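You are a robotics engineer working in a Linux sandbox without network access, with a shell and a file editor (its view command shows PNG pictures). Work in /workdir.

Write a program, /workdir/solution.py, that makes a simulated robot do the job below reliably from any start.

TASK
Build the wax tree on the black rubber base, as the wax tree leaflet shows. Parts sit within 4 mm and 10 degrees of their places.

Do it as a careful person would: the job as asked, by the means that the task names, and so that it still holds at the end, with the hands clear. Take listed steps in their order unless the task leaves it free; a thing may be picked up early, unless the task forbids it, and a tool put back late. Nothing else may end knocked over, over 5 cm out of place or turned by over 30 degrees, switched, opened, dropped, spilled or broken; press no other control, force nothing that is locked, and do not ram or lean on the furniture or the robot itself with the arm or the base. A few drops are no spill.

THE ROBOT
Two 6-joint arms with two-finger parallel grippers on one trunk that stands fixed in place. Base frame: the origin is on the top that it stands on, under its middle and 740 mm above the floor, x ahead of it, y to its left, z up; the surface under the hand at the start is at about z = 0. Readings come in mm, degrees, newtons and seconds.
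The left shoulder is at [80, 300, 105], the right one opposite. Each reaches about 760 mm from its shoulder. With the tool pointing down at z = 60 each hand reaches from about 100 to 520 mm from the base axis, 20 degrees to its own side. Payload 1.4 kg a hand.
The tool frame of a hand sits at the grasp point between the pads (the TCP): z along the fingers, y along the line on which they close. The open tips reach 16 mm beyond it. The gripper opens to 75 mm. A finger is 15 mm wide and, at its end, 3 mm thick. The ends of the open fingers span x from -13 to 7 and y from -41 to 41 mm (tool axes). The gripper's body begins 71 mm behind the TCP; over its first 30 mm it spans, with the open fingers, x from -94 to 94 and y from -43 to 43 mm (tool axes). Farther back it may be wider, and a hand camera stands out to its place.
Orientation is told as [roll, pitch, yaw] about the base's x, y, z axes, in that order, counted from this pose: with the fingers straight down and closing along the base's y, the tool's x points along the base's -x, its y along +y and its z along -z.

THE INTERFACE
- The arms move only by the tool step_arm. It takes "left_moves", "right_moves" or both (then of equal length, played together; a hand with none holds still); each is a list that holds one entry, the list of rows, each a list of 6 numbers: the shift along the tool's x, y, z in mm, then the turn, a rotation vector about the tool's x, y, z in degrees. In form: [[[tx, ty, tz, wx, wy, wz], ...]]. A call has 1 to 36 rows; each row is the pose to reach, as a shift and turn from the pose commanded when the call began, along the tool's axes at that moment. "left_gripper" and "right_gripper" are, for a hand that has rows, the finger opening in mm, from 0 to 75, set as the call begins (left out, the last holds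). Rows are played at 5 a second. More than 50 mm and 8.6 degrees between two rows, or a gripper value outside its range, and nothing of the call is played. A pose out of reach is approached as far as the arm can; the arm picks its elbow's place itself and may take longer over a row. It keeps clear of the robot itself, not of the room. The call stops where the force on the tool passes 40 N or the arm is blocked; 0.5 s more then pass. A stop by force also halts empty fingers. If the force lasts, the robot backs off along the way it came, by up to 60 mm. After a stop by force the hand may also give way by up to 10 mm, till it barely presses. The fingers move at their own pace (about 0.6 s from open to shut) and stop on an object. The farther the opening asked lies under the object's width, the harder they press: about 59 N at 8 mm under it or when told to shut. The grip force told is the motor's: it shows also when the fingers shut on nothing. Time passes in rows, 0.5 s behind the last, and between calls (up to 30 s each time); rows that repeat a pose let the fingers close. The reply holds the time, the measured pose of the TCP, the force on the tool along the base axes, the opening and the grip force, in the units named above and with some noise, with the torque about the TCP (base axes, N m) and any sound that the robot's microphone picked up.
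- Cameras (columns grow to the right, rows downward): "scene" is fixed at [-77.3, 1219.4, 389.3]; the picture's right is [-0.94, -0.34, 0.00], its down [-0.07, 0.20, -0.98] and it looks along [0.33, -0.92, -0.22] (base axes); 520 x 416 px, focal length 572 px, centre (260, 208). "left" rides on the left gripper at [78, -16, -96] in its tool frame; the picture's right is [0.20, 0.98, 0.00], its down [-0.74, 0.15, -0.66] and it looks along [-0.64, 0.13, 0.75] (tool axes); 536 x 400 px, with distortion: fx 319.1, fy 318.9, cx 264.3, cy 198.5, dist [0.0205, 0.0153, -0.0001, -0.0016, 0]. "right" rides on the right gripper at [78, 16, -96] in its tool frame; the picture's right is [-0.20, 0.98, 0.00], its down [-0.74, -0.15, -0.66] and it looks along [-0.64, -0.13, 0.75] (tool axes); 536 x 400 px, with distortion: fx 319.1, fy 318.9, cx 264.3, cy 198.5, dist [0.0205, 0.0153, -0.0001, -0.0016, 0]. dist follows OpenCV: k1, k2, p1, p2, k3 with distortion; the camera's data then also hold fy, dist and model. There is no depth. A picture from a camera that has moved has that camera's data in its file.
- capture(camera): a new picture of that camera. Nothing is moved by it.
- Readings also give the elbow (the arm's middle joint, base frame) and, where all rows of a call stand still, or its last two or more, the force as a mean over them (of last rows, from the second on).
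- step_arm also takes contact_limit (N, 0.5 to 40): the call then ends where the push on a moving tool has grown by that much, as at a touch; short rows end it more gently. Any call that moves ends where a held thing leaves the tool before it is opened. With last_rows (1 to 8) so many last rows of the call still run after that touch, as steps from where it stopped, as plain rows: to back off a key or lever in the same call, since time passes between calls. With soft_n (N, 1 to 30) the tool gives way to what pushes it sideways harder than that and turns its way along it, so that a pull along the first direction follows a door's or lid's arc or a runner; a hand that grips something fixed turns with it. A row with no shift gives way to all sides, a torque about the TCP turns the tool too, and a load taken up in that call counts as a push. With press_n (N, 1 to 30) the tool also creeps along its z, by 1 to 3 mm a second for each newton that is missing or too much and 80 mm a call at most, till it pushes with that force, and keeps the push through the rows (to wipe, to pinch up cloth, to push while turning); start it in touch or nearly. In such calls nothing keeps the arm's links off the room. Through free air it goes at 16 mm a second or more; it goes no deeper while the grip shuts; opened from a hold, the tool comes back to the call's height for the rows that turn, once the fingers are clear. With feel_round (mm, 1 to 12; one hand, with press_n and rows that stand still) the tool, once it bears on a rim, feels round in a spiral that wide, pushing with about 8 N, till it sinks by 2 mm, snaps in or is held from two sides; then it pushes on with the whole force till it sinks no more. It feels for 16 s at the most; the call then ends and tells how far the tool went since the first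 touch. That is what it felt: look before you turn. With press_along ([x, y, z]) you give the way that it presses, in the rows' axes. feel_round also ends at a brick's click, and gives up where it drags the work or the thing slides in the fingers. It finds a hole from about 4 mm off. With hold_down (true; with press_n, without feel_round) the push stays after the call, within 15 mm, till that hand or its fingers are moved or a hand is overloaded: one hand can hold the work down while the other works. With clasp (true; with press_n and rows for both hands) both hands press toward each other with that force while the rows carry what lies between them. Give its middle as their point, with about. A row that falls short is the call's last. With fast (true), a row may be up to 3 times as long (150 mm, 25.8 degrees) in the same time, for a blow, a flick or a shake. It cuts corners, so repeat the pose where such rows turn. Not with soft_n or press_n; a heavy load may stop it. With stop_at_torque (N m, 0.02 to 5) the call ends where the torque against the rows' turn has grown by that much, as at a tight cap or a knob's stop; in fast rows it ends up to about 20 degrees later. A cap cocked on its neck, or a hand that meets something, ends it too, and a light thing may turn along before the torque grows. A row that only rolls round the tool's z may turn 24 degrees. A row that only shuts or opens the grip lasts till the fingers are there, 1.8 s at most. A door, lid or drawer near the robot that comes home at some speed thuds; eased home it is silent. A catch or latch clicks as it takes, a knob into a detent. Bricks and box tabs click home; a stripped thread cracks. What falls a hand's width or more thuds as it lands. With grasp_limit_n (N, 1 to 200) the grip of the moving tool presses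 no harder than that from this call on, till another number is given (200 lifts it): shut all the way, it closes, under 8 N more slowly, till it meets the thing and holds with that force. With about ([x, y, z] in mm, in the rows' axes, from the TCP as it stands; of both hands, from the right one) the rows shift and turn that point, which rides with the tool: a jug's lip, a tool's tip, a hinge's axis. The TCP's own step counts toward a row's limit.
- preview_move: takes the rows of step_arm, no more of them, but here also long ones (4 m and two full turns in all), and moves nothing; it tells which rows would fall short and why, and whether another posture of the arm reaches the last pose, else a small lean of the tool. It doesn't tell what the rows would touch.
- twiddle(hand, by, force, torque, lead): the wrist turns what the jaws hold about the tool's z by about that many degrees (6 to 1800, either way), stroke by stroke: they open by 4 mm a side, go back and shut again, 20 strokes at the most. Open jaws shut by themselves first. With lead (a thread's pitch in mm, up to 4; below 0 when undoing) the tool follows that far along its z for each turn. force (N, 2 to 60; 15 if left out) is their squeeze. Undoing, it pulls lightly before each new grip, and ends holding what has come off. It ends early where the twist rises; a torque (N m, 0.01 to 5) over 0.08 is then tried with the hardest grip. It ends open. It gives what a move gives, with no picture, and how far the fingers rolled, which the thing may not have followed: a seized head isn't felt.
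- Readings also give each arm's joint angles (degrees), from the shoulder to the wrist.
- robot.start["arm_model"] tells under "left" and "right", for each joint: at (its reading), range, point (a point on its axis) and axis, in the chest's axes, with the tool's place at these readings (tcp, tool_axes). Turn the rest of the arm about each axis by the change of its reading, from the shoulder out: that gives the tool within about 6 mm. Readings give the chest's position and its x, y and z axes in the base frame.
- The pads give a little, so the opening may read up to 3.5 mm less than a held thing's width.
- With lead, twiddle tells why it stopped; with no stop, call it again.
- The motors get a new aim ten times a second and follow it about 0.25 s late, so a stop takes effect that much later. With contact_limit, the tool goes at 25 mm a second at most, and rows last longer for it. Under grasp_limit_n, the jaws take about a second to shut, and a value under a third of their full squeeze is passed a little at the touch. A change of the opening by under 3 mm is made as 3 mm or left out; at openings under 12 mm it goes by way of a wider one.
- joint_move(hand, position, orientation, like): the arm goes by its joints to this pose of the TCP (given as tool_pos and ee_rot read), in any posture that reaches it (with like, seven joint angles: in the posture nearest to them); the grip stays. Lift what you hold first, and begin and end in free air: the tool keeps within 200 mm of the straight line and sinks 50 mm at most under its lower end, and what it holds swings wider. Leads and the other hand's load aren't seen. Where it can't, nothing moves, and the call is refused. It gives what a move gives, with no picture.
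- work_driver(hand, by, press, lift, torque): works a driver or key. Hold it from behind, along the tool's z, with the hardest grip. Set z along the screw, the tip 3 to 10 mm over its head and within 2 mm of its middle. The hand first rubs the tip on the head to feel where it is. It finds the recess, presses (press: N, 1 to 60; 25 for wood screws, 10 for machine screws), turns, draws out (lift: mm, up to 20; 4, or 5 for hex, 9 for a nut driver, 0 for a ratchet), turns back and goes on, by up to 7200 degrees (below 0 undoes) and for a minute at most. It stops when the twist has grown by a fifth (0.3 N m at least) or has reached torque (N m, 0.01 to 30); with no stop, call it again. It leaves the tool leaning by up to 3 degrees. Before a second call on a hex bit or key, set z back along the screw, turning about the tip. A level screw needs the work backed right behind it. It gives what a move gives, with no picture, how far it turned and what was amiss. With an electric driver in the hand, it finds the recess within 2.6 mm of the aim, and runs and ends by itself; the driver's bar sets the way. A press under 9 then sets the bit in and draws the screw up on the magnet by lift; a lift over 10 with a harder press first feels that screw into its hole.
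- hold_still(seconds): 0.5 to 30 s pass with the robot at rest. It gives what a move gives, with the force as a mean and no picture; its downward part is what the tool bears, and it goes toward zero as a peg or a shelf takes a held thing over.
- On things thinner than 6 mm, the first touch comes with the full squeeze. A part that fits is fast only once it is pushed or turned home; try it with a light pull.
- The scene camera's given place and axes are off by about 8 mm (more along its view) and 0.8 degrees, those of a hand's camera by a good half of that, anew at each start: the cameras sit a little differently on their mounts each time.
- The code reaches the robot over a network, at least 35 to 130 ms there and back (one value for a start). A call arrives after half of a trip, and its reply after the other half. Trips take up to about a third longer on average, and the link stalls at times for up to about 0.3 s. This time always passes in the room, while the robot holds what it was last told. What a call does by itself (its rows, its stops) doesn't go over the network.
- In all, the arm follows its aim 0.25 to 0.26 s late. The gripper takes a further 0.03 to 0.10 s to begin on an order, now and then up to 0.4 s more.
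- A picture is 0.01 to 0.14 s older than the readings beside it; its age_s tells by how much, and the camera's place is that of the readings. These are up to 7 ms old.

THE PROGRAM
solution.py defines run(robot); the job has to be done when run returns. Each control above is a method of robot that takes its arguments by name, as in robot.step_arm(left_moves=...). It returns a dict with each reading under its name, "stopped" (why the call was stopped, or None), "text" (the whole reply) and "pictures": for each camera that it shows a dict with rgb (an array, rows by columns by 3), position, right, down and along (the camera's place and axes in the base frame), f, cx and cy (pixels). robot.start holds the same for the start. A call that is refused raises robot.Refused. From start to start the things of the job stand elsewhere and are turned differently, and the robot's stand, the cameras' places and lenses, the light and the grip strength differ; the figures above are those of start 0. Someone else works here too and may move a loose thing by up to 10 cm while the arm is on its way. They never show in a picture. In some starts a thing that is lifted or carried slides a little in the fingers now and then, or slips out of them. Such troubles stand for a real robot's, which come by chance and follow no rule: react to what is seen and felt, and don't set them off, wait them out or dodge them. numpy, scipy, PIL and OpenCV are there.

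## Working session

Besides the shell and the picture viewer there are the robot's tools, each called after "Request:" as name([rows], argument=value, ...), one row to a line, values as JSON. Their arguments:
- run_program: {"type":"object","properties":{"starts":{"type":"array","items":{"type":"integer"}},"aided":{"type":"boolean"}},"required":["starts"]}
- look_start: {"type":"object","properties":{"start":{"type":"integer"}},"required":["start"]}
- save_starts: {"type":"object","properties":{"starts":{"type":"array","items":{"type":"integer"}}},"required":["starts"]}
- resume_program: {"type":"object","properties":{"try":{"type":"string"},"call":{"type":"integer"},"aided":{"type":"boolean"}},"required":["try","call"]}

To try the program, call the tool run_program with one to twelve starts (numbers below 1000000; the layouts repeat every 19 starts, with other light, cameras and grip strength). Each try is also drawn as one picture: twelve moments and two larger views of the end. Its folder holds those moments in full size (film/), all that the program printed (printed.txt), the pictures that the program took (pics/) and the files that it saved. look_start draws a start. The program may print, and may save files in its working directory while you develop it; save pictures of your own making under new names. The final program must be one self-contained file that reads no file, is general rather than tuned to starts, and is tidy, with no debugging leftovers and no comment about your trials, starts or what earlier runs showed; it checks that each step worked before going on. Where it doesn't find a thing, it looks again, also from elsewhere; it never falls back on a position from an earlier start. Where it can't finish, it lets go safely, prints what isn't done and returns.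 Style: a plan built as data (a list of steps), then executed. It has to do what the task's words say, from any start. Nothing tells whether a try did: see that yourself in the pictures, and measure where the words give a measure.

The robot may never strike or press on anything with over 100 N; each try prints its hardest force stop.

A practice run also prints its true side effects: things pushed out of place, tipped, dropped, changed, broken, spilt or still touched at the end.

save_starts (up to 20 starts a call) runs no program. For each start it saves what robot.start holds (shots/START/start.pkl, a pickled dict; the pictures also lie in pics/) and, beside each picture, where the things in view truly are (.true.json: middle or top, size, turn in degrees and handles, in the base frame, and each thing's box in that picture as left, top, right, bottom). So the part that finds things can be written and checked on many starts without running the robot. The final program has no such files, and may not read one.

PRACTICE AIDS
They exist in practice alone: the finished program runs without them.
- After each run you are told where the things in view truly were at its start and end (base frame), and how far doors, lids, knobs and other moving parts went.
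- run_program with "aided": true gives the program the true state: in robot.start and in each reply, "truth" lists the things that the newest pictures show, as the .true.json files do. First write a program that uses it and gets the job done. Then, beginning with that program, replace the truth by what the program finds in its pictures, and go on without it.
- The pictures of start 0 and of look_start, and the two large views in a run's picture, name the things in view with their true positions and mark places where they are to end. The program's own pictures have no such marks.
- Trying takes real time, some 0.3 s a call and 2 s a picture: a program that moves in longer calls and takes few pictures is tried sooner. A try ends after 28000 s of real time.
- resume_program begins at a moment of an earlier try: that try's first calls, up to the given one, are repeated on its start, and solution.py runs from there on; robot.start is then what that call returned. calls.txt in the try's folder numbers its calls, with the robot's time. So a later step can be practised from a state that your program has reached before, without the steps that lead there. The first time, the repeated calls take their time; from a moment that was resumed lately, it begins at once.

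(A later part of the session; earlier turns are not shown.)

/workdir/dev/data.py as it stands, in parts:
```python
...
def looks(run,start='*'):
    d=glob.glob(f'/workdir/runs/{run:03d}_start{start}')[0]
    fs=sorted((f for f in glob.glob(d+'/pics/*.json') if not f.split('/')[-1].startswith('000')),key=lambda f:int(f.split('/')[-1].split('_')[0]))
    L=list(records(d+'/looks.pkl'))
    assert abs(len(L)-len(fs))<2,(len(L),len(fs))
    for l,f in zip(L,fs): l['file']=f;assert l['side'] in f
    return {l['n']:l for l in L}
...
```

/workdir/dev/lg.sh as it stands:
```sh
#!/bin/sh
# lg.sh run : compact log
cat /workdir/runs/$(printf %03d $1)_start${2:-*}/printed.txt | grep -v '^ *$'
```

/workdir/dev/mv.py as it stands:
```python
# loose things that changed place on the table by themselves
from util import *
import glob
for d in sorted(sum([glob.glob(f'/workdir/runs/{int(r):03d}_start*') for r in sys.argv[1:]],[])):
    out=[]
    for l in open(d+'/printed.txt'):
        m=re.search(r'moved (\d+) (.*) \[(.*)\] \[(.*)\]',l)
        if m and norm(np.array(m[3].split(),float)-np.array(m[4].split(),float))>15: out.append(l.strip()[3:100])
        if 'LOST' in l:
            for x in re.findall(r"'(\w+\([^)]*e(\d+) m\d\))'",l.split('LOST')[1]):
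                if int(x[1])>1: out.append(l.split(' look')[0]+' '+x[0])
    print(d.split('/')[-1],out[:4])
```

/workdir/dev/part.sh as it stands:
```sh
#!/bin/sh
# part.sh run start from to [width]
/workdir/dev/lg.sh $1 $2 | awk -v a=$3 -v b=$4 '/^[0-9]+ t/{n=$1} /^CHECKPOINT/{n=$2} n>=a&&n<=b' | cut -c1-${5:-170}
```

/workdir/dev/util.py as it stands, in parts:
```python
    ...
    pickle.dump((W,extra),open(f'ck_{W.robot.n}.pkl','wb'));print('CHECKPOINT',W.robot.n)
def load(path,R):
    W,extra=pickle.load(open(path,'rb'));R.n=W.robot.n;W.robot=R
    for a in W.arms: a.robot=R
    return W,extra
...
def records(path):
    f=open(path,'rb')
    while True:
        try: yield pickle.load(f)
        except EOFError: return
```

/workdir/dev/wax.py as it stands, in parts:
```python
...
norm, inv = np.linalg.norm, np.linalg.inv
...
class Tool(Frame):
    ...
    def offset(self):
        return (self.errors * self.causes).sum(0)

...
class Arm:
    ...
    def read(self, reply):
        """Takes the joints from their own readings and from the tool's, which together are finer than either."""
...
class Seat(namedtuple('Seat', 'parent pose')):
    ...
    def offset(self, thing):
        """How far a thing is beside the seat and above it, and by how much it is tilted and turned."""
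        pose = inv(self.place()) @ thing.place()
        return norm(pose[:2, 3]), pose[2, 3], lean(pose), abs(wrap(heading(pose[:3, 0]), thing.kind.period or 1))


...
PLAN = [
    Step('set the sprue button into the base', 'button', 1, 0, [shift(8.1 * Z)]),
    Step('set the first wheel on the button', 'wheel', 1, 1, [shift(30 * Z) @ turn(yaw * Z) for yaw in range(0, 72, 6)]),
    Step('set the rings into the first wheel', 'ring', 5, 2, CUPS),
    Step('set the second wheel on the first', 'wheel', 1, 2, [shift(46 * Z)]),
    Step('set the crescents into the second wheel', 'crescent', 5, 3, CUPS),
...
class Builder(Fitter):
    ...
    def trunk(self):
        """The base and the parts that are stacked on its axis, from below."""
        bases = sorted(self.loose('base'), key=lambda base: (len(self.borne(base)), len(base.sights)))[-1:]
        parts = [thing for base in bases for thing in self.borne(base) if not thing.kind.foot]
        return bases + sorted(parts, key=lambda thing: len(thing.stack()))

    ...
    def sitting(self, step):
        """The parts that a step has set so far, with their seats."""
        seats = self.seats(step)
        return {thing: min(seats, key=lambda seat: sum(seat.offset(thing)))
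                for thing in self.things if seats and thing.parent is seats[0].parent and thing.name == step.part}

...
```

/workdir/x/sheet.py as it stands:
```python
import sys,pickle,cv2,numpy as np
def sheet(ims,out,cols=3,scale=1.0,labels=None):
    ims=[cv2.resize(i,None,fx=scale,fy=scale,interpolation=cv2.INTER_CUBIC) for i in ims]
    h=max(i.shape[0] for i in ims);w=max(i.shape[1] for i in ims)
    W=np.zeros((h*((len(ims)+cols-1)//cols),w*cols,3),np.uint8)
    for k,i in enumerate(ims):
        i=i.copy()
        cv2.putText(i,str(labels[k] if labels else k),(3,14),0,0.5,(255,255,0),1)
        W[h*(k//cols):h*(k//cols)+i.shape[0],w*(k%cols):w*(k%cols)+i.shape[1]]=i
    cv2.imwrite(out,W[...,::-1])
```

View /workdir/v/b.png

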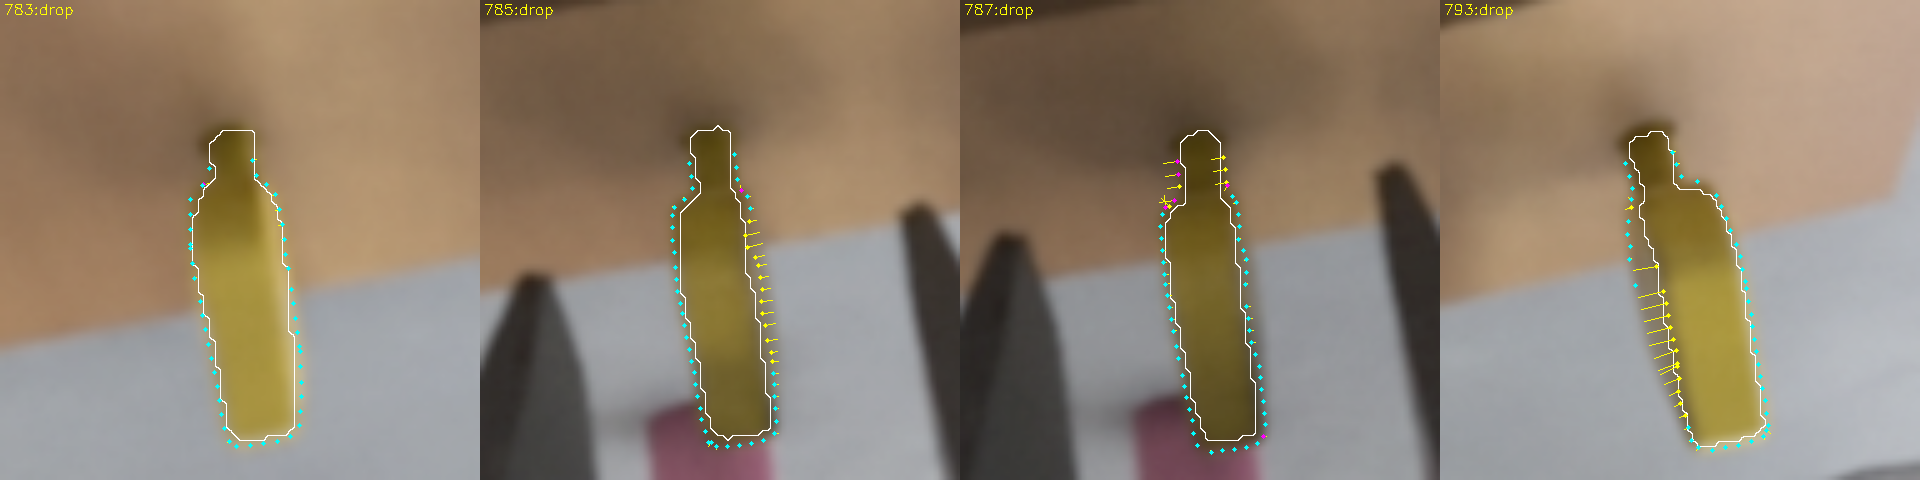

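View /workdir/v/a.png

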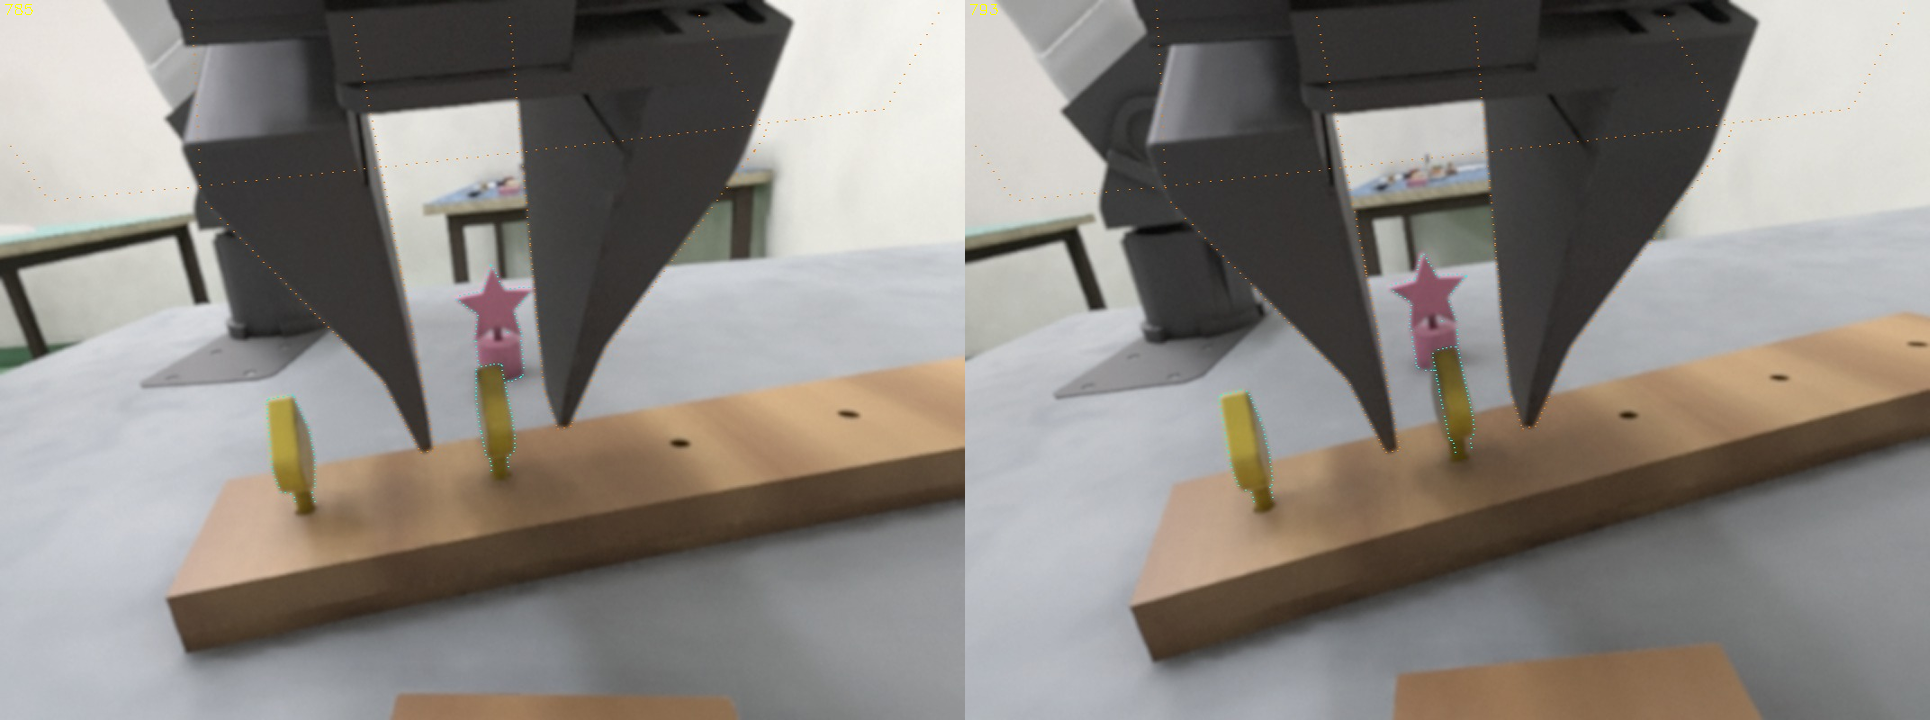

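```bash
cd /workdir/dev; export OMP_NUM_THREADS=1; python3 judge.py 20; python3 judge.py 21; python3 mv.py 20 21 | cut -c1-200 | head -50
```

```text
/workdir/runs/020_start10 no tree
020_start11 wh2 -2/0 | wh3 -1/0 | ri +4/7 +4/8 -5/8 -5/7 -2/0 | cr -1/0 +0/0 +2/8 +2/0 +5/0 | dr +0/7
020_start12 wh2 -5/0 | wh3 -6/0 | ri -9/0 +12/0 +1/8 +14/8 +17/8 | cr -4/8 +7/7 +8/8 -8/0 +13/8 | dr +4/8
020_start13 wh2 +0/0 | wh3 +1/0 | ri -5/7 +0/7 -4/7 +4/8 -5/8 | cr +0/0 +1/8 +3/7 -3/1 +1/7 | dr -4/8 -1/7 +2/5
020_start14 wh2 -2/0 | wh3 -2/0 | ri -2/8 +4/8 +3/0 +4/8 -5/8 | cr +1/0 +3/1 +1/0 +1/0 +0/0 | dr -1/7
/workdir/runs/020_start9 no tree
021_start10 wh2 -1/0 | wh3 -10/0 | ri -2/7 +1/7 +3/8 -4/8 -1/0 | cr +3/8 +3/0 -5/8 -4/8 +4/8 | dr -5/7
021_start12 wh2 -1/0 | wh3 -2/0 | ri -2/1 -1/1 +0/2 -5/7 -4/8 | cr -4/8 +2/7 +2/8 +4/8 +2/7 | dr -4/8
021_start15 wh2 +0/0 | wh3 +0/0 | ri +5/8 -4/8 +0/0 +5/8 -4/8 | cr +3/0 +2/0 +3/0 +1/0 +2/0 | dr +1/7 +2/8
021_start16 wh2 -3/0 | wh3 -7/0 | ri +4/8 +3/0 +0/0 -4/8 +3/0 | cr -4/8 -4/8 -1/0 +4/8 -1/0 | dr +5/8 +3/7
021_start17 wh2 -1/0 | wh3 +0/0 | ri -1/0 +1/0 +3/0 +0/0 -4/8 | cr +3/8 -1/8 +0/0 +1/0 +0/8 | dr +2/0 +5/8 +0/0
021_start9 wh2 -1/0 | ri -2/0 +5/0 -2/0 +5/8 +3/0 | cr -2/0 -2/0 +0/0 +1/7
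020_start10 ['21 t36.3 star(280.5,-49.0,-0.0 y69 l0.0 e3 m2)', '23 t40.8 wheel(315.8,30.8,-0.0 y63 l0.1 e4 m2)', '128 t199.8 wheel(270.5,31.9,0.2 y63 l0.3 e4 m2)', '220 t339.6 wheel(392.7,-9.8,38.9 y-
020_start11 []
020_start12 ['moved 619 rubber sprue base [343. -28.  13.] [288. -61.  13.]']
020_start13 ['680 t863.2 wheel(139.6,201.2,0.1 y61 l0.2 e5 m2)']
020_start14 []
020_start9 []
021_start10 ['39 t68.0 wheel(185.1,151.6,0.0 y1 l0.0 e3 m2)']
021_start12 ['566 t764.9 wheel(592.3,244.8,0.0 y20 l0.0 e5 m2)']
021_start15 []
021_start16 []
021_start17 []
021_start9 ['1149 t1413.6 crescent(215.2,468.6,-0.7 y158 l5.4 e14 m2)']
```

```bash
cd /workdir/dev; export OMP_NUM_THREADS=1; cat > cov.py <<'E'
# cov.py runs: beliefs that exceed the bounds at the checkpoints
from util import *
import glob
for r in sys.argv[1:]:
  for d in sorted(glob.glob(f'/workdir/runs/{int(r):03d}_*')):
    out=[]
    for f in sorted(glob.glob(d+'/**/ck_*.pkl',recursive=True),key=lambda f:int(f.split('_')[-1][:-4])):
        W=pickle.load(open(f,'rb'))[0];o=[]
        n=len(W.trunk())
        for s in PLAN:
            if s.level==1: continue
            sit=W.sitting(s);cov=n>s.level+1+(s.count==1)
            if cov and len(sit)!=s.count: o.append(f'{s.part} only {len(sit)}')
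            for t,seat in sit.items():
                b,a,l,y=seat.offset(t)[:4]
                if b>2.5 or abs(a)>2.5 or np.hypot(l,y)>10.4: o.append(f"{s.part[:2].upper() if cov else s.part[:2]}({b:.1f},{a:.1f},l{l:.1f},y{y:.1f})")
        if o: out.append(f.split('_')[-1][:-4]+':'+' '.join(o))
    print(d.split('/')[-1]);print('   '+'\n   '.join(out))
E
python3 cov.py 20 21 2>&1 | cut -c1-220 | head -90
```

```text
Traceback (most recent call last):
  File "/workdir/dev/cov.py", line 8, in <module>
    W=pickle.load(open(f,'rb'))[0];o=[]
      ~~~~~~~~~~~^^^^^^^^^^^^^^
TypeError: Step.__new__() missing 1 required positional argument: 'seats'
```

```bash
cd /workdir/dev; export OMP_NUM_THREADS=1; python3 - <<'E'
s=open('util.py').read()
s=s.replace("""def load(path,R):
    W,extra=pickle.load(open(path,'rb'));""","""class _Any(tuple):
    def __new__(c,*a): return tuple.__new__(c,a)
class _U(pickle.Unpickler):
    def find_class(s,m,n): return _Any if n=='Step' else super().find_class(m,n)
def unpickle(path):
    W,extra=_U(open(path,'rb')).load();W.plan=wax.PLAN;return W,extra
def load(path,R):
    W,extra=unpickle(path);""")
open('util.py','w').write(s)
s=open('cov.py').read().replace("pickle.load(open(f,'rb'))[0]","unpickle(f)[0]");open('cov.py','w').write(s)
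E
python3 cov.py 20 21 2>&1 | cut -c1-220 | head -90
```

```text
Traceback (most recent call last):
  File "/workdir/dev/cov.py", line 9, in <module>
    n=len(W.trunk())
          ~~~~~~~^^
TypeError: 'list' object is not callable
```

```bash
cd /workdir/dev; export OMP_NUM_THREADS=1; sed -i 's/W=unpickle(f)\[0\];o=\[\]/W=unpickle(f)[0];o=[];W.__dict__.pop("trunk",0)/' cov.py; python3 cov.py 20 21 2>&1 | cut -c1-220 | head -90
```

```text
020_start10
   
020_start11
   
020_start12
   731:BU(1.0,1.9,l12.6,y0.1) wh(1.3,-3.2,l5.1,y18.6)
   780:RI(0.4,-0.6,l3.0,y16.6) WH(1.5,1.1,l3.2,y32.4) CR(0.8,-0.3,l8.3,y28.0) CR(1.5,0.2,l10.1,y11.6)
   824:RI(0.1,-0.8,l5.0,y22.9) RI(0.9,0.1,l7.7,y22.9) RI(0.3,-0.0,l7.2,y13.9) WH(1.6,0.1,l0.1,y30.9) CR(0.7,-0.3,l8.2,y28.0) CR(1.2,0.1,l9.4,y12.0)
   862:RI(0.3,-0.3,l6.3,y24.2) RI(0.8,0.1,l7.6,y23.0) RI(0.2,-0.0,l6.9,y14.1) WH(1.2,-0.1,l0.2,y31.0) CR(0.7,-0.3,l8.2,y28.0) CR(0.9,-0.0,l9.0,y12.2)
   907:RI(0.3,-0.3,l6.0,y24.2) RI(0.6,0.1,l7.6,y22.9) RI(0.2,-0.0,l7.1,y15.7) WH(0.8,-0.2,l0.4,y31.4) CR(0.6,-0.2,l8.0,y28.1) CR(0.8,-0.1,l8.6,y12.4)
   957:RI(0.3,-0.1,l6.2,y24.1) RI(0.7,0.1,l7.6,y22.9) RI(0.2,-0.0,l7.1,y15.7) WH(0.7,-0.3,l1.0,y30.7) CR(0.6,-0.2,l8.1,y28.2) CR(0.7,-0.2,l8.3,y12.7)
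   998:RI(0.3,0.0,l6.3,y24.1) RI(0.6,-0.1,l5.1,y19.2) RI(0.7,0.1,l7.6,y22.9) RI(0.2,-0.0,l7.1,y15.8) WH(0.8,-0.1,l0.7,y31.4) CR(0.6,-0.2,l7.9,y28.1) CR(0.7,-0.2,l8.2,y12.7)
   1045:RI(0.3,-0.0,l6.3,y24.2) RI(0.6,-0.1,l5.1,y19.3) RI(0.8,0.1,l7.6,y23.0) RI(0.2,-0.0,l7.1,y16.3) WH(0.8,0.0,l0.6,y31.4) CR(0.5,-0.2,l7.9,y28.1) CR(0.7,-0.2,l8.2,y12.7)
020_start13
   
020_start14
   362:ri(0.7,-0.2,l7.2,y13.4)
020_start9
   
021_start10
   
021_start12
   
021_start15
   356:ri(0.7,-0.2,l7.7,y11.8)
   401:ri(0.8,-0.2,l7.8,y13.0)
021_start16
   688:cr(0.8,2.2,l10.3,y8.5) cr(0.6,-0.3,l7.1,y7.8)
021_start17
   
021_start9
   
```

```bash
cd /workdir/dev; export OMP_NUM_THREADS=1; python3 - <<'E'
from util import *
last=None
for l in records('/workdir/runs/020_start12/looks.pkl'):
    if 560<l['n']<800 and l['truth']:
        T=l['truth'];b=[t for t in T if 'rubber' in t['name']]
        if not b: continue
        c=np.array(b[0]['centre'])
        o=f"base {c[:2]} y{b[0]['yaw']} "+' '.join(f"{t['name'].split()[1][:2]}{t['centre'][2]}:{t['yaw']}/{t['tilt']}" for t in sorted(T,key=lambda t:t['name']) if t['name'].startswith('wax') and norm(np.array(t['centre'])[:2]-c[:2])<45)
        if o!=last: print(l['n'],o[:230])
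        last=o
E
```

```text
562 base [343. -28.] y-34.0 cr102.0:-111.0/0 cr102.0:-42.0/0 cr102.0:106.0/0 cr102.0:-4.0/7 ri60.0:-107.0/8 ri60.0:-4.0/0 ri60.0:108.0/0 ri60.0:-43.0/7 ri60.0:30.0/0 ru112.0:32.0/0 ru66.0:32.0/0 sp28.0:124.0/0
570 base [343. -28.] y-34.0 cr102.0:-111.0/0 cr102.0:-42.0/0 cr102.0:106.0/0 cr102.0:-4.0/7 cr156.0:-147.0/2 ri60.0:-107.0/8 ri60.0:-4.0/0 ri60.0:108.0/0 ri60.0:-43.0/7 ri60.0:30.0/0 ru112.0:32.0/0 ru66.0:32.0/0 sp28.0:124.0/0
575 base [343. -28.] y-34.0 cr102.0:-111.0/0 cr102.0:-42.0/0 cr102.0:106.0/0 cr102.0:-4.0/7 cr116.0:-146.0/2 ri60.0:-107.0/8 ri60.0:-4.0/0 ri60.0:108.0/0 ri60.0:-43.0/7 ri60.0:30.0/0 ru112.0:32.0/0 ru66.0:32.0/0 sp28.0:124.0/0
578 base [343. -28.] y-34.0 cr102.0:-111.0/0 cr102.0:-42.0/0 cr102.0:106.0/0 cr102.0:-4.0/7 cr115.0:-145.0/2 ri60.0:-107.0/8 ri60.0:-4.0/0 ri60.0:108.0/0 ri60.0:-43.0/7 ri60.0:30.0/0 ru112.0:32.0/0 ru66.0:32.0/0 sp28.0:124.0/0
587 base [343. -28.] y-34.0 cr102.0:-111.0/0 cr102.0:-42.0/0 cr102.0:106.0/0 cr102.0:-4.0/7 cr115.0:-146.0/2 ri60.0:-107.0/8 ri60.0:-4.0/0 ri60.0:108.0/0 ri60.0:-43.0/7 ri60.0:30.0/0 ru112.0:32.0/0 ru66.0:32.0/0 sp28.0:124.0/0
593 base [343. -28.] y-34.0 cr102.0:-111.0/0 cr102.0:-42.0/0 cr102.0:106.0/0 cr102.0:-4.0/8 cr105.0:-146.0/4 ri59.0:-107.0/8 ri59.0:-4.0/0 ri59.0:108.0/0 ri60.0:-43.0/7 ri59.0:30.0/0 ru112.0:32.0/0 ru66.0:32.0/0 sp28.0:124.0/0
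596 base [343. -28.] y-34.0 cr102.0:-111.0/0 cr102.0:-42.0/0 cr102.0:106.0/0 cr102.0:-2.0/8 cr102.0:-146.0/2 ri60.0:-107.0/8 ri60.0:-4.0/0 ri60.0:108.0/0 ri60.0:-43.0/7 ri60.0:30.0/0 ru112.0:32.0/0 ru66.0:32.0/0 sp28.0:124.0/0
597 base [343. -28.] y-34.0 cr102.0:-111.0/0 cr102.0:-42.0/0 cr102.0:106.0/0 cr102.0:-2.0/8 cr102.0:-146.0/0 ri60.0:-107.0/8 ri60.0:-4.0/0 ri60.0:108.0/0 ri60.0:-43.0/7 ri60.0:30.0/0 ru112.0:32.0/0 ru66.0:32.0/0 sp28.0:124.0/0
620 base [288. -61.] y-45.0 cr102.0:153.0/1 cr102.0:-114.0/8 cr102.0:23.0/7 cr102.0:-117.0/8 cr102.0:121.0/8 ri60.0:106.0/8 ri60.0:-122.0/8 ri60.0:-39.0/7 ri60.0:-175.0/7 ri60.0:-131.0/7 ru112.0:-55.0/0 ru66.0:-86.0/0 sp28.0:104.0/0
625 base [288. -61.] y-45.0 cr102.0:153.0/0 cr102.0:-114.0/8 cr102.0:23.0/7 cr102.0:-119.0/8 cr102.0:121.0/8 ri60.0:106.0/8 ri60.0:-122.0/8 ri60.0:-39.0/7 ri60.0:-175.0/7 ri60.0:-131.0/7 ru112.0:-55.0/0 ru66.0:-86.0/0 sp28.0:104.0/0
640 base [288. -61.] y-45.0 cr102.0:153.0/0 cr102.0:-114.0/8 cr102.0:23.0/7 cr102.0:-119.0/8 cr102.0:121.0/8 ri59.0:106.0/8 ri59.0:-122.0/8 ri60.0:-39.0/7 ri59.0:-175.0/7 ri60.0:-131.0/7 ru112.0:-55.0/0 ru66.0:-86.0/0 sp28.0:104.0/0
641 base [288. -61.] y-45.0 cr102.0:153.0/0 cr102.0:-114.0/8 cr102.0:23.0/7 cr102.0:-119.0/8 cr102.0:121.0/8 ri60.0:106.0/8 ri60.0:-122.0/8 ri60.0:-39.0/7 ri60.0:-175.0/7 ri60.0:-131.0/7 ru112.0:-55.0/0 ru66.0:-86.0/0 sp28.0:104.0/0
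643 base [288. -61.] y-45.0 cr102.0:153.0/0 cr102.0:-114.0/8 cr102.0:23.0/7 cr102.0:-119.0/8 cr102.0:121.0/8 ri60.0:106.0/8 ri60.0:-122.0/8 ri60.0:-39.0/7 ri60.0:-175.0/7 ri60.0:-131.0/7 ru112.0:-55.0/0 ru66.0:-86.0/0 sp28.0:105.0/0
661 base [288. -61.] y-45.0 cr102.0:153.0/0 cr102.0:-114.0/8 cr102.0:23.0/7 cr102.0:-119.0/8 cr102.0:121.0/8 ri59.0:106.0/8 ri59.0:-122.0/8 ri59.0:-39.0/7 ri59.0:-175.0/7 ri59.0:-131.0/7 ru112.0:-55.0/0 ru66.0:-86.0/0 sp28.0:105.0/0
662 base [288. -61.] y-45.0 cr102.0:153.0/0 cr102.0:-114.0/8 cr102.0:23.0/7 cr102.0:-119.0/8 cr102.0:121.0/8 ri60.0:106.0/8 ri60.0:-122.0/8 ri60.0:-39.0/7 ri60.0:-175.0/7 ri60.0:-131.0/7 ru112.0:-55.0/0 ru66.0:-86.0/0 sp28.0:105.0/0
675 base [288. -61.] y-45.0 cr102.0:153.0/0 cr102.0:-114.0/8 cr102.0:23.0/7 cr102.0:-119.0/8 cr102.0:121.0/8 ri59.0:106.0/8 ri59.0:-121.0/8 ri60.0:-39.0/7 ri59.0:-175.0/7 ri60.0:-131.0/7 ru112.0:-55.0/0 ru66.0:-86.0/0 sp28.0:105.0/0
676 base [288. -61.] y-45.0 cr102.0:153.0/0 cr102.0:-114.0/8 cr102.0:23.0/7 cr102.0:-119.0/8 cr102.0:121.0/8 ri60.0:106.0/8 ri60.0:-121.0/8 ri60.0:-39.0/7 ri60.0:-175.0/7 ri60.0:-131.0/7 ru112.0:-55.0/0 ru66.0:-86.0/0 sp28.0:105.0/0
678 base [288. -61.] y-45.0 cr102.0:153.0/0 cr102.0:-114.0/8 cr102.0:23.0/7 cr102.0:-119.0/8 cr102.0:121.0/8 ri59.0:106.0/8 ri59.0:-121.0/8 ri60.0:-39.0/7 ri59.0:-175.0/7 ri60.0:-131.0/7 ru112.0:-55.0/0 ru66.0:-86.0/0 sp28.0:105.0/0
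679 base [288. -61.] y-45.0 cr102.0:153.0/0 cr102.0:-114.0/8 cr102.0:23.0/7 cr102.0:-119.0/8 cr102.0:121.0/8 ri60.0:106.0/8 ri60.0:-121.0/8 ri60.0:-39.0/7 ri60.0:-175.0/7 ri60.0:-131.0/7 ru112.0:-55.0/0 ru66.0:-86.0/0 sp28.0:105.0/0
704 base [288. -61.] y-45.0 cr102.0:153.0/0 cr102.0:-114.0/8 cr102.0:23.0/7 cr102.0:-119.0/8 cr102.0:121.0/8 ri60.0:106.0/8 ri60.0:-121.0/8 ri60.0:-38.0/7 ri60.0:-175.0/7 ri60.0:-131.0/7 ru112.0:-55.0/0 ru66.0:-86.0/0 sp28.0:105.0/0
707 base [288. -61.] y-45.0 cr102.0:153.0/0 cr102.0:-114.0/8 cr102.0:23.0/7 cr102.0:-119.0/8 cr102.0:121.0/8 ri59.0:106.0/8 ri59.0:-121.0/8 ri59.0:-38.0/7 ri59.0:-175.0/7 ri59.0:-131.0/7 ru112.0:-55.0/0 ru66.0:-86.0/0 sp28.0:105.0/0
708 base [288. -61.] y-45.0 cr102.0:153.0/0 cr102.0:-114.0/8 cr102.0:23.0/7 cr102.0:-119.0/8 cr102.0:121.0/8 ri60.0:106.0/8 ri60.0:-121.0/8 ri60.0:-38.0/7 ri60.0:-175.0/7 ri60.0:-131.0/7 ru112.0:-55.0/0 ru66.0:-86.0/0 sp28.0:105.0/0
710 base [288. -61.] y-45.0 cr102.0:153.0/0 cr102.0:-114.0/8 cr102.0:23.0/7 cr102.0:-119.0/8 cr102.0:121.0/8 ri59.0:106.0/8 ri59.0:-121.0/8 ri59.0:-38.0/7 ri59.0:-175.0/7 ri59.0:-131.0/7 ru112.0:-55.0/0 ru66.0:-86.0/0 sp28.0:105.0/0
711 base [288. -61.] y-45.0 cr102.0:153.0/0 cr102.0:-114.0/8 cr102.0:23.0/7 cr102.0:-119.0/8 cr102.0:121.0/8 ri60.0:106.0/8 ri60.0:-121.0/8 ri60.0:-38.0/7 ri60.0:-175.0/7 ri60.0:-131.0/7 ru112.0:-55.0/0 ru66.0:-86.0/0 sp28.0:105.0/0
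718 base [288. -61.] y-45.0 cr102.0:153.0/0 cr102.0:-114.0/8 cr102.0:24.0/7 cr102.0:-119.0/8 cr102.0:121.0/8 ri60.0:106.0/8 ri60.0:-121.0/8 ri60.0:-38.0/7 ri60.0:-175.0/7 ri60.0:-131.0/7 ru112.0:-55.0/0 ru66.0:-86.0/0 sp28.0:105.0/0
735 base [288. -61.] y-45.0 cr102.0:153.0/0 cr102.0:-114.0/8 cr102.0:24.0/7 cr102.0:-119.0/8 cr102.0:121.0/8 ri60.0:106.0/8 ri60.0:-121.0/8 ri60.0:-38.0/7 ri60.0:-175.0/7 ri60.0:-131.0/7 ru112.0:-55.0/0 ru66.0:-86.0/0 ru212.0:-118.0/5
740 base [288. -61.] y-45.0 cr102.0:153.0/0 cr102.0:-114.0/8 cr102.0:24.0/7 cr102.0:-119.0/8 cr102.0:121.0/8 ri60.0:106.0/8 ri60.0:-121.0/8 ri60.0:-38.0/7 ri60.0:-175.0/7 ri60.0:-131.0/7 ru112.0:-55.0/0 ru66.0:-86.0/0 ru172.0:-126.0/1
743 base [288. -61.] y-45.0 cr102.0:153.0/0 cr102.0:-114.0/8 cr102.0:24.0/7 cr102.0:-119.0/8 cr102.0:121.0/8 ri60.0:106.0/8 ri60.0:-121.0/8 ri60.0:-38.0/7 ri60.0:-175.0/7 ri60.0:-131.0/7 ru112.0:-55.0/0 ru66.0:-86.0/0 ru172.0:-129.0/1
746 base [288. -61.] y-45.0 cr102.0:153.0/0 cr102.0:-114.0/8 cr102.0:24.0/7 cr102.0:-119.0/8 cr102.0:121.0/8 ri60.0:106.0/8 ri60.0:-121.0/8 ri60.0:-38.0/7 ri60.0:-175.0/7 ri60.0:-131.0/7 ru112.0:-55.0/0 ru66.0:-86.0/0 ru173.0:-128.0/0
749 base [288. -61.] y-45.0 cr102.0:153.0/0 cr102.0:-114.0/8 cr102.0:24.0/7 cr102.0:-119.0/8 cr102.0:121.0/8 ri60.0:106.0/8 ri60.0:-121.0/8 ri60.0:-38.0/7 ri60.0:-175.0/7 ri60.0:-131.0/7 ru112.0:-55.0/0 ru66.0:-86.0/0 ru170.0:-128.0/1
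752 base [288. -61.] y-45.0 cr102.0:153.0/0 cr102.0:-114.0/8 cr102.0:24.0/7 cr102.0:-119.0/8 cr102.0:121.0/8 ri60.0:106.0/8 ri60.0:-121.0/8 ri60.0:-38.0/7 ri60.0:-175.0/7 ri60.0:-131.0/7 ru112.0:-55.0/0 ru66.0:-86.0/0 ru174.0:-128.0/0
755 base [288. -61.] y-45.0 cr102.0:153.0/0 cr102.0:-114.0/8 cr102.0:24.0/7 cr102.0:-119.0/8 cr102.0:121.0/8 ri60.0:106.0/8 ri60.0:-121.0/8 ri60.0:-38.0/7 ri60.0:-175.0/7 ri60.0:-131.0/7 ru112.0:-55.0/0 ru66.0:-86.0/0 ru174.0:-128.0/1
758 base [288. -61.] y-45.0 cr102.0:153.0/0 cr102.0:-114.0/8 cr102.0:24.0/7 cr102.0:-119.0/8 cr102.0:121.0/8 ri60.0:106.0/8 ri60.0:-121.0/8 ri60.0:-38.0/7 ri60.0:-175.0/7 ri60.0:-131.0/7 ru112.0:-55.0/0 ru66.0:-86.0/0 ru174.0:-128.0/0
761 base [288. -61.] y-45.0 cr102.0:153.0/0 cr102.0:-114.0/8 cr102.0:24.0/7 cr102.0:-119.0/8 cr102.0:121.0/8 ri60.0:106.0/8 ri60.0:-121.0/8 ri60.0:-38.0/7 ri60.0:-175.0/7 ri60.0:-131.0/7 ru112.0:-55.0/0 ru66.0:-86.0/0 ru171.0:-128.0/1
764 base [288. -61.] y-45.0 cr102.0:153.0/0 cr102.0:-114.0/8 cr102.0:24.0/7 cr102.0:-119.0/8 cr102.0:121.0/8 ri60.0:106.0/8 ri60.0:-121.0/8 ri60.0:-38.0/7 ri60.0:-175.0/7 ri60.0:-131.0/7 ru112.0:-55.0/0 ru66.0:-86.0/0 ru172.0:-128.0/0
770 base [288. -61.] y-45.0 cr102.0:153.0/0 cr102.0:-114.0/8 cr102.0:24.0/7 cr102.0:-119.0/8 cr102.0:121.0/8 ri60.0:106.0/8 ri60.0:-121.0/8 ri60.0:-38.0/7 ri60.0:-175.0/7 ri60.0:-131.0/7 ru112.0:-55.0/0 ru66.0:-86.0/0 ru167.0:-128.0/1
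773 base [288. -61.] y-45.0 cr102.0:153.0/0 cr102.0:-114.0/8 cr102.0:23.0/7 cr102.0:-119.0/7 cr102.0:121.0/8 ri60.0:106.0/8 ri60.0:-121.0/8 ri60.0:-38.0/6 ri60.0:-175.0/7 ri60.0:-131.0/7 ru112.0:-55.0/0 ru66.0:-86.0/0 ru160.0:-128.0/2
776 base [288. -61.] y-45.0 cr102.0:153.0/0 cr102.0:-114.0/8 cr102.0:24.0/7 cr102.0:-119.0/8 cr102.0:121.0/8 ri60.0:106.0/8 ri60.0:-121.0/8 ri60.0:-38.0/7 ri60.0:-175.0/7 ri60.0:-131.0/7 ru112.0:-55.0/0 ru66.0:-86.0/0 ru158.0:-128.0/0
```

```bash
cd /workdir/dev; export OMP_NUM_THREADS=1; sh part.sh 21 16 672 690 200; echo; sh part.sh 21 10 418 434 200
```

```text
672 t899.6 look l wh0.95/130/0 cr1.00/37/7 cr1.00/31/2 cr0.97/60/2 cr0.97/58/3 cr0.95/42/3 ri1.00/14/2 ri0.78/32/2 dr1.00/24/1 dr1.00/26/0 dr0.96/25/1 dr0.90/20/1
      in seat [-0.1   0.07 -0.31 -0.9   6.19 -0.07] sd [0.42 0.12 0.23] on [342.75 180.34  83.4    0.06  -0.21  50.43]
673 t899.6 look r ba0.74/43/1 wh0.96/77/3 wh0.94/64/7 ri0.96/54/0 cr1.00/29/1 ri0.97/38/1 cr1.00/27/2 ri0.98/48/3 cr0.88/33/4 ri0.90/32/1 cr0.94/19/2 ri0.71/18/3 cr0.94/17/2 dr1.00/18/1
      in seat [-0.22  0.07 -0.24 -0.93  6.19  0.05] sd [0.28 0.12 0.15] on [342.78 180.3   83.43  -0.04  -0.15  50.37]
CHECKPOINT 673
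TREE wh(46.0 l0 y-1) bu(9.3 l2 y-1) cr(3.1 l6 y5) cr(3.0 l1 y9) cr(3.2 l6 y0) cr(3.1 l7 y7) ri(3.1 l7 y5) ri(3.2 l0 y1) ri(3.0 l0 y3) ri(3.1 l8 y-4) ri(3.0 l1 y3) cr(3.3 l1 y5) wh(28.2 l2 y-14)
choose cost 21  0.0 s
PICK 673 left crescent(373.4,178.4,86.5 y95 l0.8 e18 m0) width 6 tilt 35
      glide right [ 32. -28. 110.  84.   0.   0.] err [-0.01  0.33 -0.2  -0.01  0.09  0.09] [ 196. -222.  192.] F [0.3 0.1 0.2]
      glide right [  0. -43. 110.  84.   0.   0.] err [ 0.27 -0.31  0.19 -0.87 -0.01  0.72] [ 191. -307.  225.] F [-0.1  1.1 -0.6]
      glide right [  0. -28. 110.  84.   0.   0.] err [ 0.6   0.01 -0.63 -0.23 -0.81  0.1 ] [ 219. -308.  195.] F [0.8 0.9 0.9]
      glide left [-33. -13.  86.  84.  34. -80.] err [ 0.37 -0.12 -0.26 -0.5  -0.5   0.21] [317. 195. 275.] F [0.5 0.2 0.8]
      glide left [-11.   8.  85.  79. -31.  73.] err [-0.02 -0.05 -0.39 -0.51  0.03  0.05] [377. 184. 182.] F [1.4 0.3 0.9]
679 t920.9 look l wh0.96/67/1 cr0.99/68/3 cr0.97/59/9 cr0.97/32/1 ri0.94/16/1 le1.00/50/1 st1.00/43/1
      glide left [-11.   7.  93.  71. -31.  73.] err [-0.11  0.12  0.22 -0.13 -0.08 -0.18] [372. 183. 145.] F [ 0.  -0.4 -0.1]
681 t922.9 look l wh0.92/173/1 cr1.00/104/14 cr1.00/76/1 cr0.99/68/3 cr0.97/75/8 ri0.93/40/0 cr1.00/33/4 ri1.00/24/2 le1.00/51/1 st1.00/48/2
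      glide left [-11.   7. 100.  65. -31.  73.] err [-0.18  0.24 -0.46  0.35 -0.07  0.2 ] [373. 183. 119.] F [1.3 0.  0.6]
683 t924.8 look l wh0.92/224/1 wh0.91/66/1 cr0.97/120/7 cr1.00/72/3 ri0.98/61/10 0.77/71/341 0.77/71/98 cr0.77/71/30 ri0.90/20/5 ri0.99/68/3 cr0.90/77/4 ri1.00/44/1 le1.00/52/0 st1.00/33/2
      error [-1.86  5.91 -3.56 -6.05 -0.93 -0.02]
      nudge [ 2.24 -0.68  2.12 -1.35 -4.    1.92] got [ 2.23 -0.37  2.   -1.3  -3.78  2.11]
685 t927.0 look l wh0.92/209/1 wh0.94/79/0 cr0.90/118/6 cr0.98/65/2 ri0.93/90/3 crMISS ri1.00/32/3 ri0.99/67/3 cr0.81/60/5 cr0.74/22/7 ri0.94/36/1 le1.00/51/0 st0.98/44/2
Trying again: the crescent is not where it should be.
      glide left [ -9.   7.  91.  74. -35.  75.] err [-0.03  0.08  0.08 -0.07 -0.01  0.01] [374. 186. 160.] F [1.  0.  0.1]
687 t929.8 look l wh0.93/138/1 cr1.00/72/2 cr1.00/33/1 cr0.98/65/6 cr0.97/31/2 ri1.00/15/2 le1.00/50/1 st0.98/46/1 cr0.85/75/16
688 t929.8 look r 
CHECKPOINT 688
TREE wh(45.9 l0 y-1) bu(9.3 l1 y-1) cr(3.2 l6 y5) cr(5.6 l10 y9) cr(3.1 l6 y0) cr(3.1 l7 y8) ri(3.1 l7 y5) ri(3.1 l0 y1) ri(3.0 l0 y3) ri(3.3 l8 y-4) ri(3.0 l1 y3) cr(3.0 l0 y5) wh(28.2 l1 y-14)
choose cost 25  0.1 s
PICK 688 left crescent(373.7,177.7,89.0 y95 l10.3 e19 m0) width 6 tilt 15
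      glide left [ -9.   2.  76.  83. -35.  75.] err [-0.   -0.36  0.3  -0.09  0.01  0.09] [371. 186. 262.] F [0.1 1.3 0.5]
      glide left [ -17.    5.   86.   84.    7. -110.] err [ 0.07  0.03  0.39  0.21 -0.    0.14] [370. 180. 183.] F [-0.5  0.2  0.6]

418 t502.4 look r wh0.98/175/14 cr*1.00/37/1 ri1.00/24/2 ri0.93/29/0 ri1.00/20/2 dr0.86/22/6 dr1.00/22/2 dr1.00/17/1 dr1.00/20/1
      in seat [-0.91 -0.77 42.22 -2.41 -0.95  0.08] sd [0.47 0.15 0.28] on [426.92 -19.77  83.74  -0.07   0.04  65.59]
      glide left [-13.  23.  57.  77. -33.  52.] err [-0.07 -0.63  0.64 -0.47  0.23 -0.46] [459. 136. 233.] F [-1.6  0.2 -0.6]
420 t507.2 look r 1.00/175/35 wh1.00/175/0 cr*0.94/37/1 ri0.96/24/1 ri1.00/31/0 ri0.95/20/2 dr0.91/22/0 dr1.00/22/1 dr0.94/18/1 dr1.00/20/1
      in seat [-0.92 -0.36 41.71 -2.59 -1.21  0.25] sd [0.55 0.22 0.33] on [427.28 -19.72  84.14  -0.23   0.15  65.68]
421 t507.2 look l wh0.93/103/1 cr*0.92/25/4 ri0.96/28/2
      in seat [-1.   -0.34 41.81 -2.66 -0.94  0.47] sd [0.36 0.17 0.19] on [427.3  -19.57  84.04  -0.11   0.1   65.71]
      glide right [ 31.  45.  39.  80.  32. -67.] err [-0.05  0.77 -1.13  0.65  0.2  -0.23] [460. -17. 131.] F [1.9 1.  0.8]
423 t509.7 look r wh0.95/237/3 wh0.90/73/2 cr*0.84/38/1 ri0.91/35/2 ri0.98/55/1 ri0.88/34/1 ri0.89/20/1 dr0.96/24/1 dr1.00/17/1 dr1.00/21/0
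      in seat [-0.21 -1.85 14.92 -0.03 -0.27  0.05] sd [0.35 0.09 0.21] on [427.31 -19.47  83.98  -0.15   0.09  65.75]
424 t509.7 look l wh0.94/104/1 cr*1.00/33/2 ri0.97/30/1
      in seat [-0.17 -1.84 14.91  0.17 -0.14 -0.29] sd [0.28 0.09 0.16] on [427.31 -19.47  83.97  -0.11   0.08  65.74]
      error [-5.93  0.12 -1.68  0.24 -0.7   0.17]
      nudge [0.   0.34 0.   0.   0.   1.48] got [ 0.12  0.13  0.41 -0.11 -0.    1.9 ]
426 t512.2 look r wh0.95/241/4 wh0.88/65/1 cr*1.00/37/1 ri0.93/45/2 ri0.89/18/4 ri1.00/53/0 ri0.97/32/2 ri0.89/19/2 dr0.96/23/2 dr1.00/16/2 dr1.00/21/2
      in seat [-0.23  0.73 12.34  1.51 -0.1  -1.91] sd [0.29 0.08 0.17] on [427.32 -19.49  84.    -0.13   0.05  65.74]
427 t512.2 look l wh0.95/103/1 1.00/22/193 cr*1.00/22/23 ri0.97/30/1 ri0.73/15/12
      in seat [-1.26 -0.85 15.81 -0.22  4.21 -5.11] sd [1.38 0.24 0.86] on [427.3  -19.48  84.    -0.09   0.05  65.74]
      error [-5.14  3.4  -2.81  3.3   0.28  3.16]
      nudge [ 0.    0.61 -0.    0.    0.37  0.53] got [-0.07  0.84 -0.61  0.04  0.29  0.89]
429 t514.8 look r wh0.94/252/2 wh0.92/69/1 ri1.00/55/1 ri0.86/22/2 ri0.98/53/2 ri0.97/38/2 ri0.91/25/1 dr0.95/22/3 dr1.00/17/2 dr1.00/22/1
      in seat [ 0.12 -1.16 11.82  0.72  4.08 -5.84] sd [1.39 0.25 0.87] on [427.33 -19.48  84.02  -0.11   0.04  65.74]
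430 t514.8 look l wh0.95/99/1 1.00/21/96 cr*1.00/21/17 ri0.97/30/1 ri0.69/16/1
      in seat [-1.22  0.41  8.37  2.25  5.29 -4.76] sd [2.06 0.3  1.14] on [427.33 -19.48  84.02  -0.08   0.04  65.74]
      error [ 3.15  6.03  2.23  4.25 -0.65  2.89]
      nudge [ 0.   -0.4  -0.   -0.    0.48 -1.88] got [-0.    0.02 -2.42  1.05  0.49 -2.07]
432 t517.2 look r wh0.96/227/4 wh0.98/44/3 cr*0.88/34/5 ri0.98/47/1 ri0.94/38/1 ri0.91/24/2 dr0.92/24/3 dr1.00/22/1 dr1.00/21/0
      in seat [ 3.19 -2.94 19.41  0.71 -0.35 -1.57] sd [0.43 0.11 0.23] on [427.36 -19.43  84.01  -0.11   0.06  65.75]
433 t517.2 look l wh0.96/102/1 cr*0.92/27/5 ri0.94/32/2 ri0.62/16/1
      in seat [ 2.77 -2.89 19.64  0.77  0.17 -1.58] sd [0.31 0.1  0.15] on [427.36 -19.43  84.01  -0.08   0.06  65.76]
      error [ -3.87 -10.18  -4.25   0.76  -1.44   0.94]
      nudge [ 0.   -0.31  1.69  0.    0.   -4.  ] got [-0.09 -0.18 -0.37  0.93  0.02 -4.41]
```

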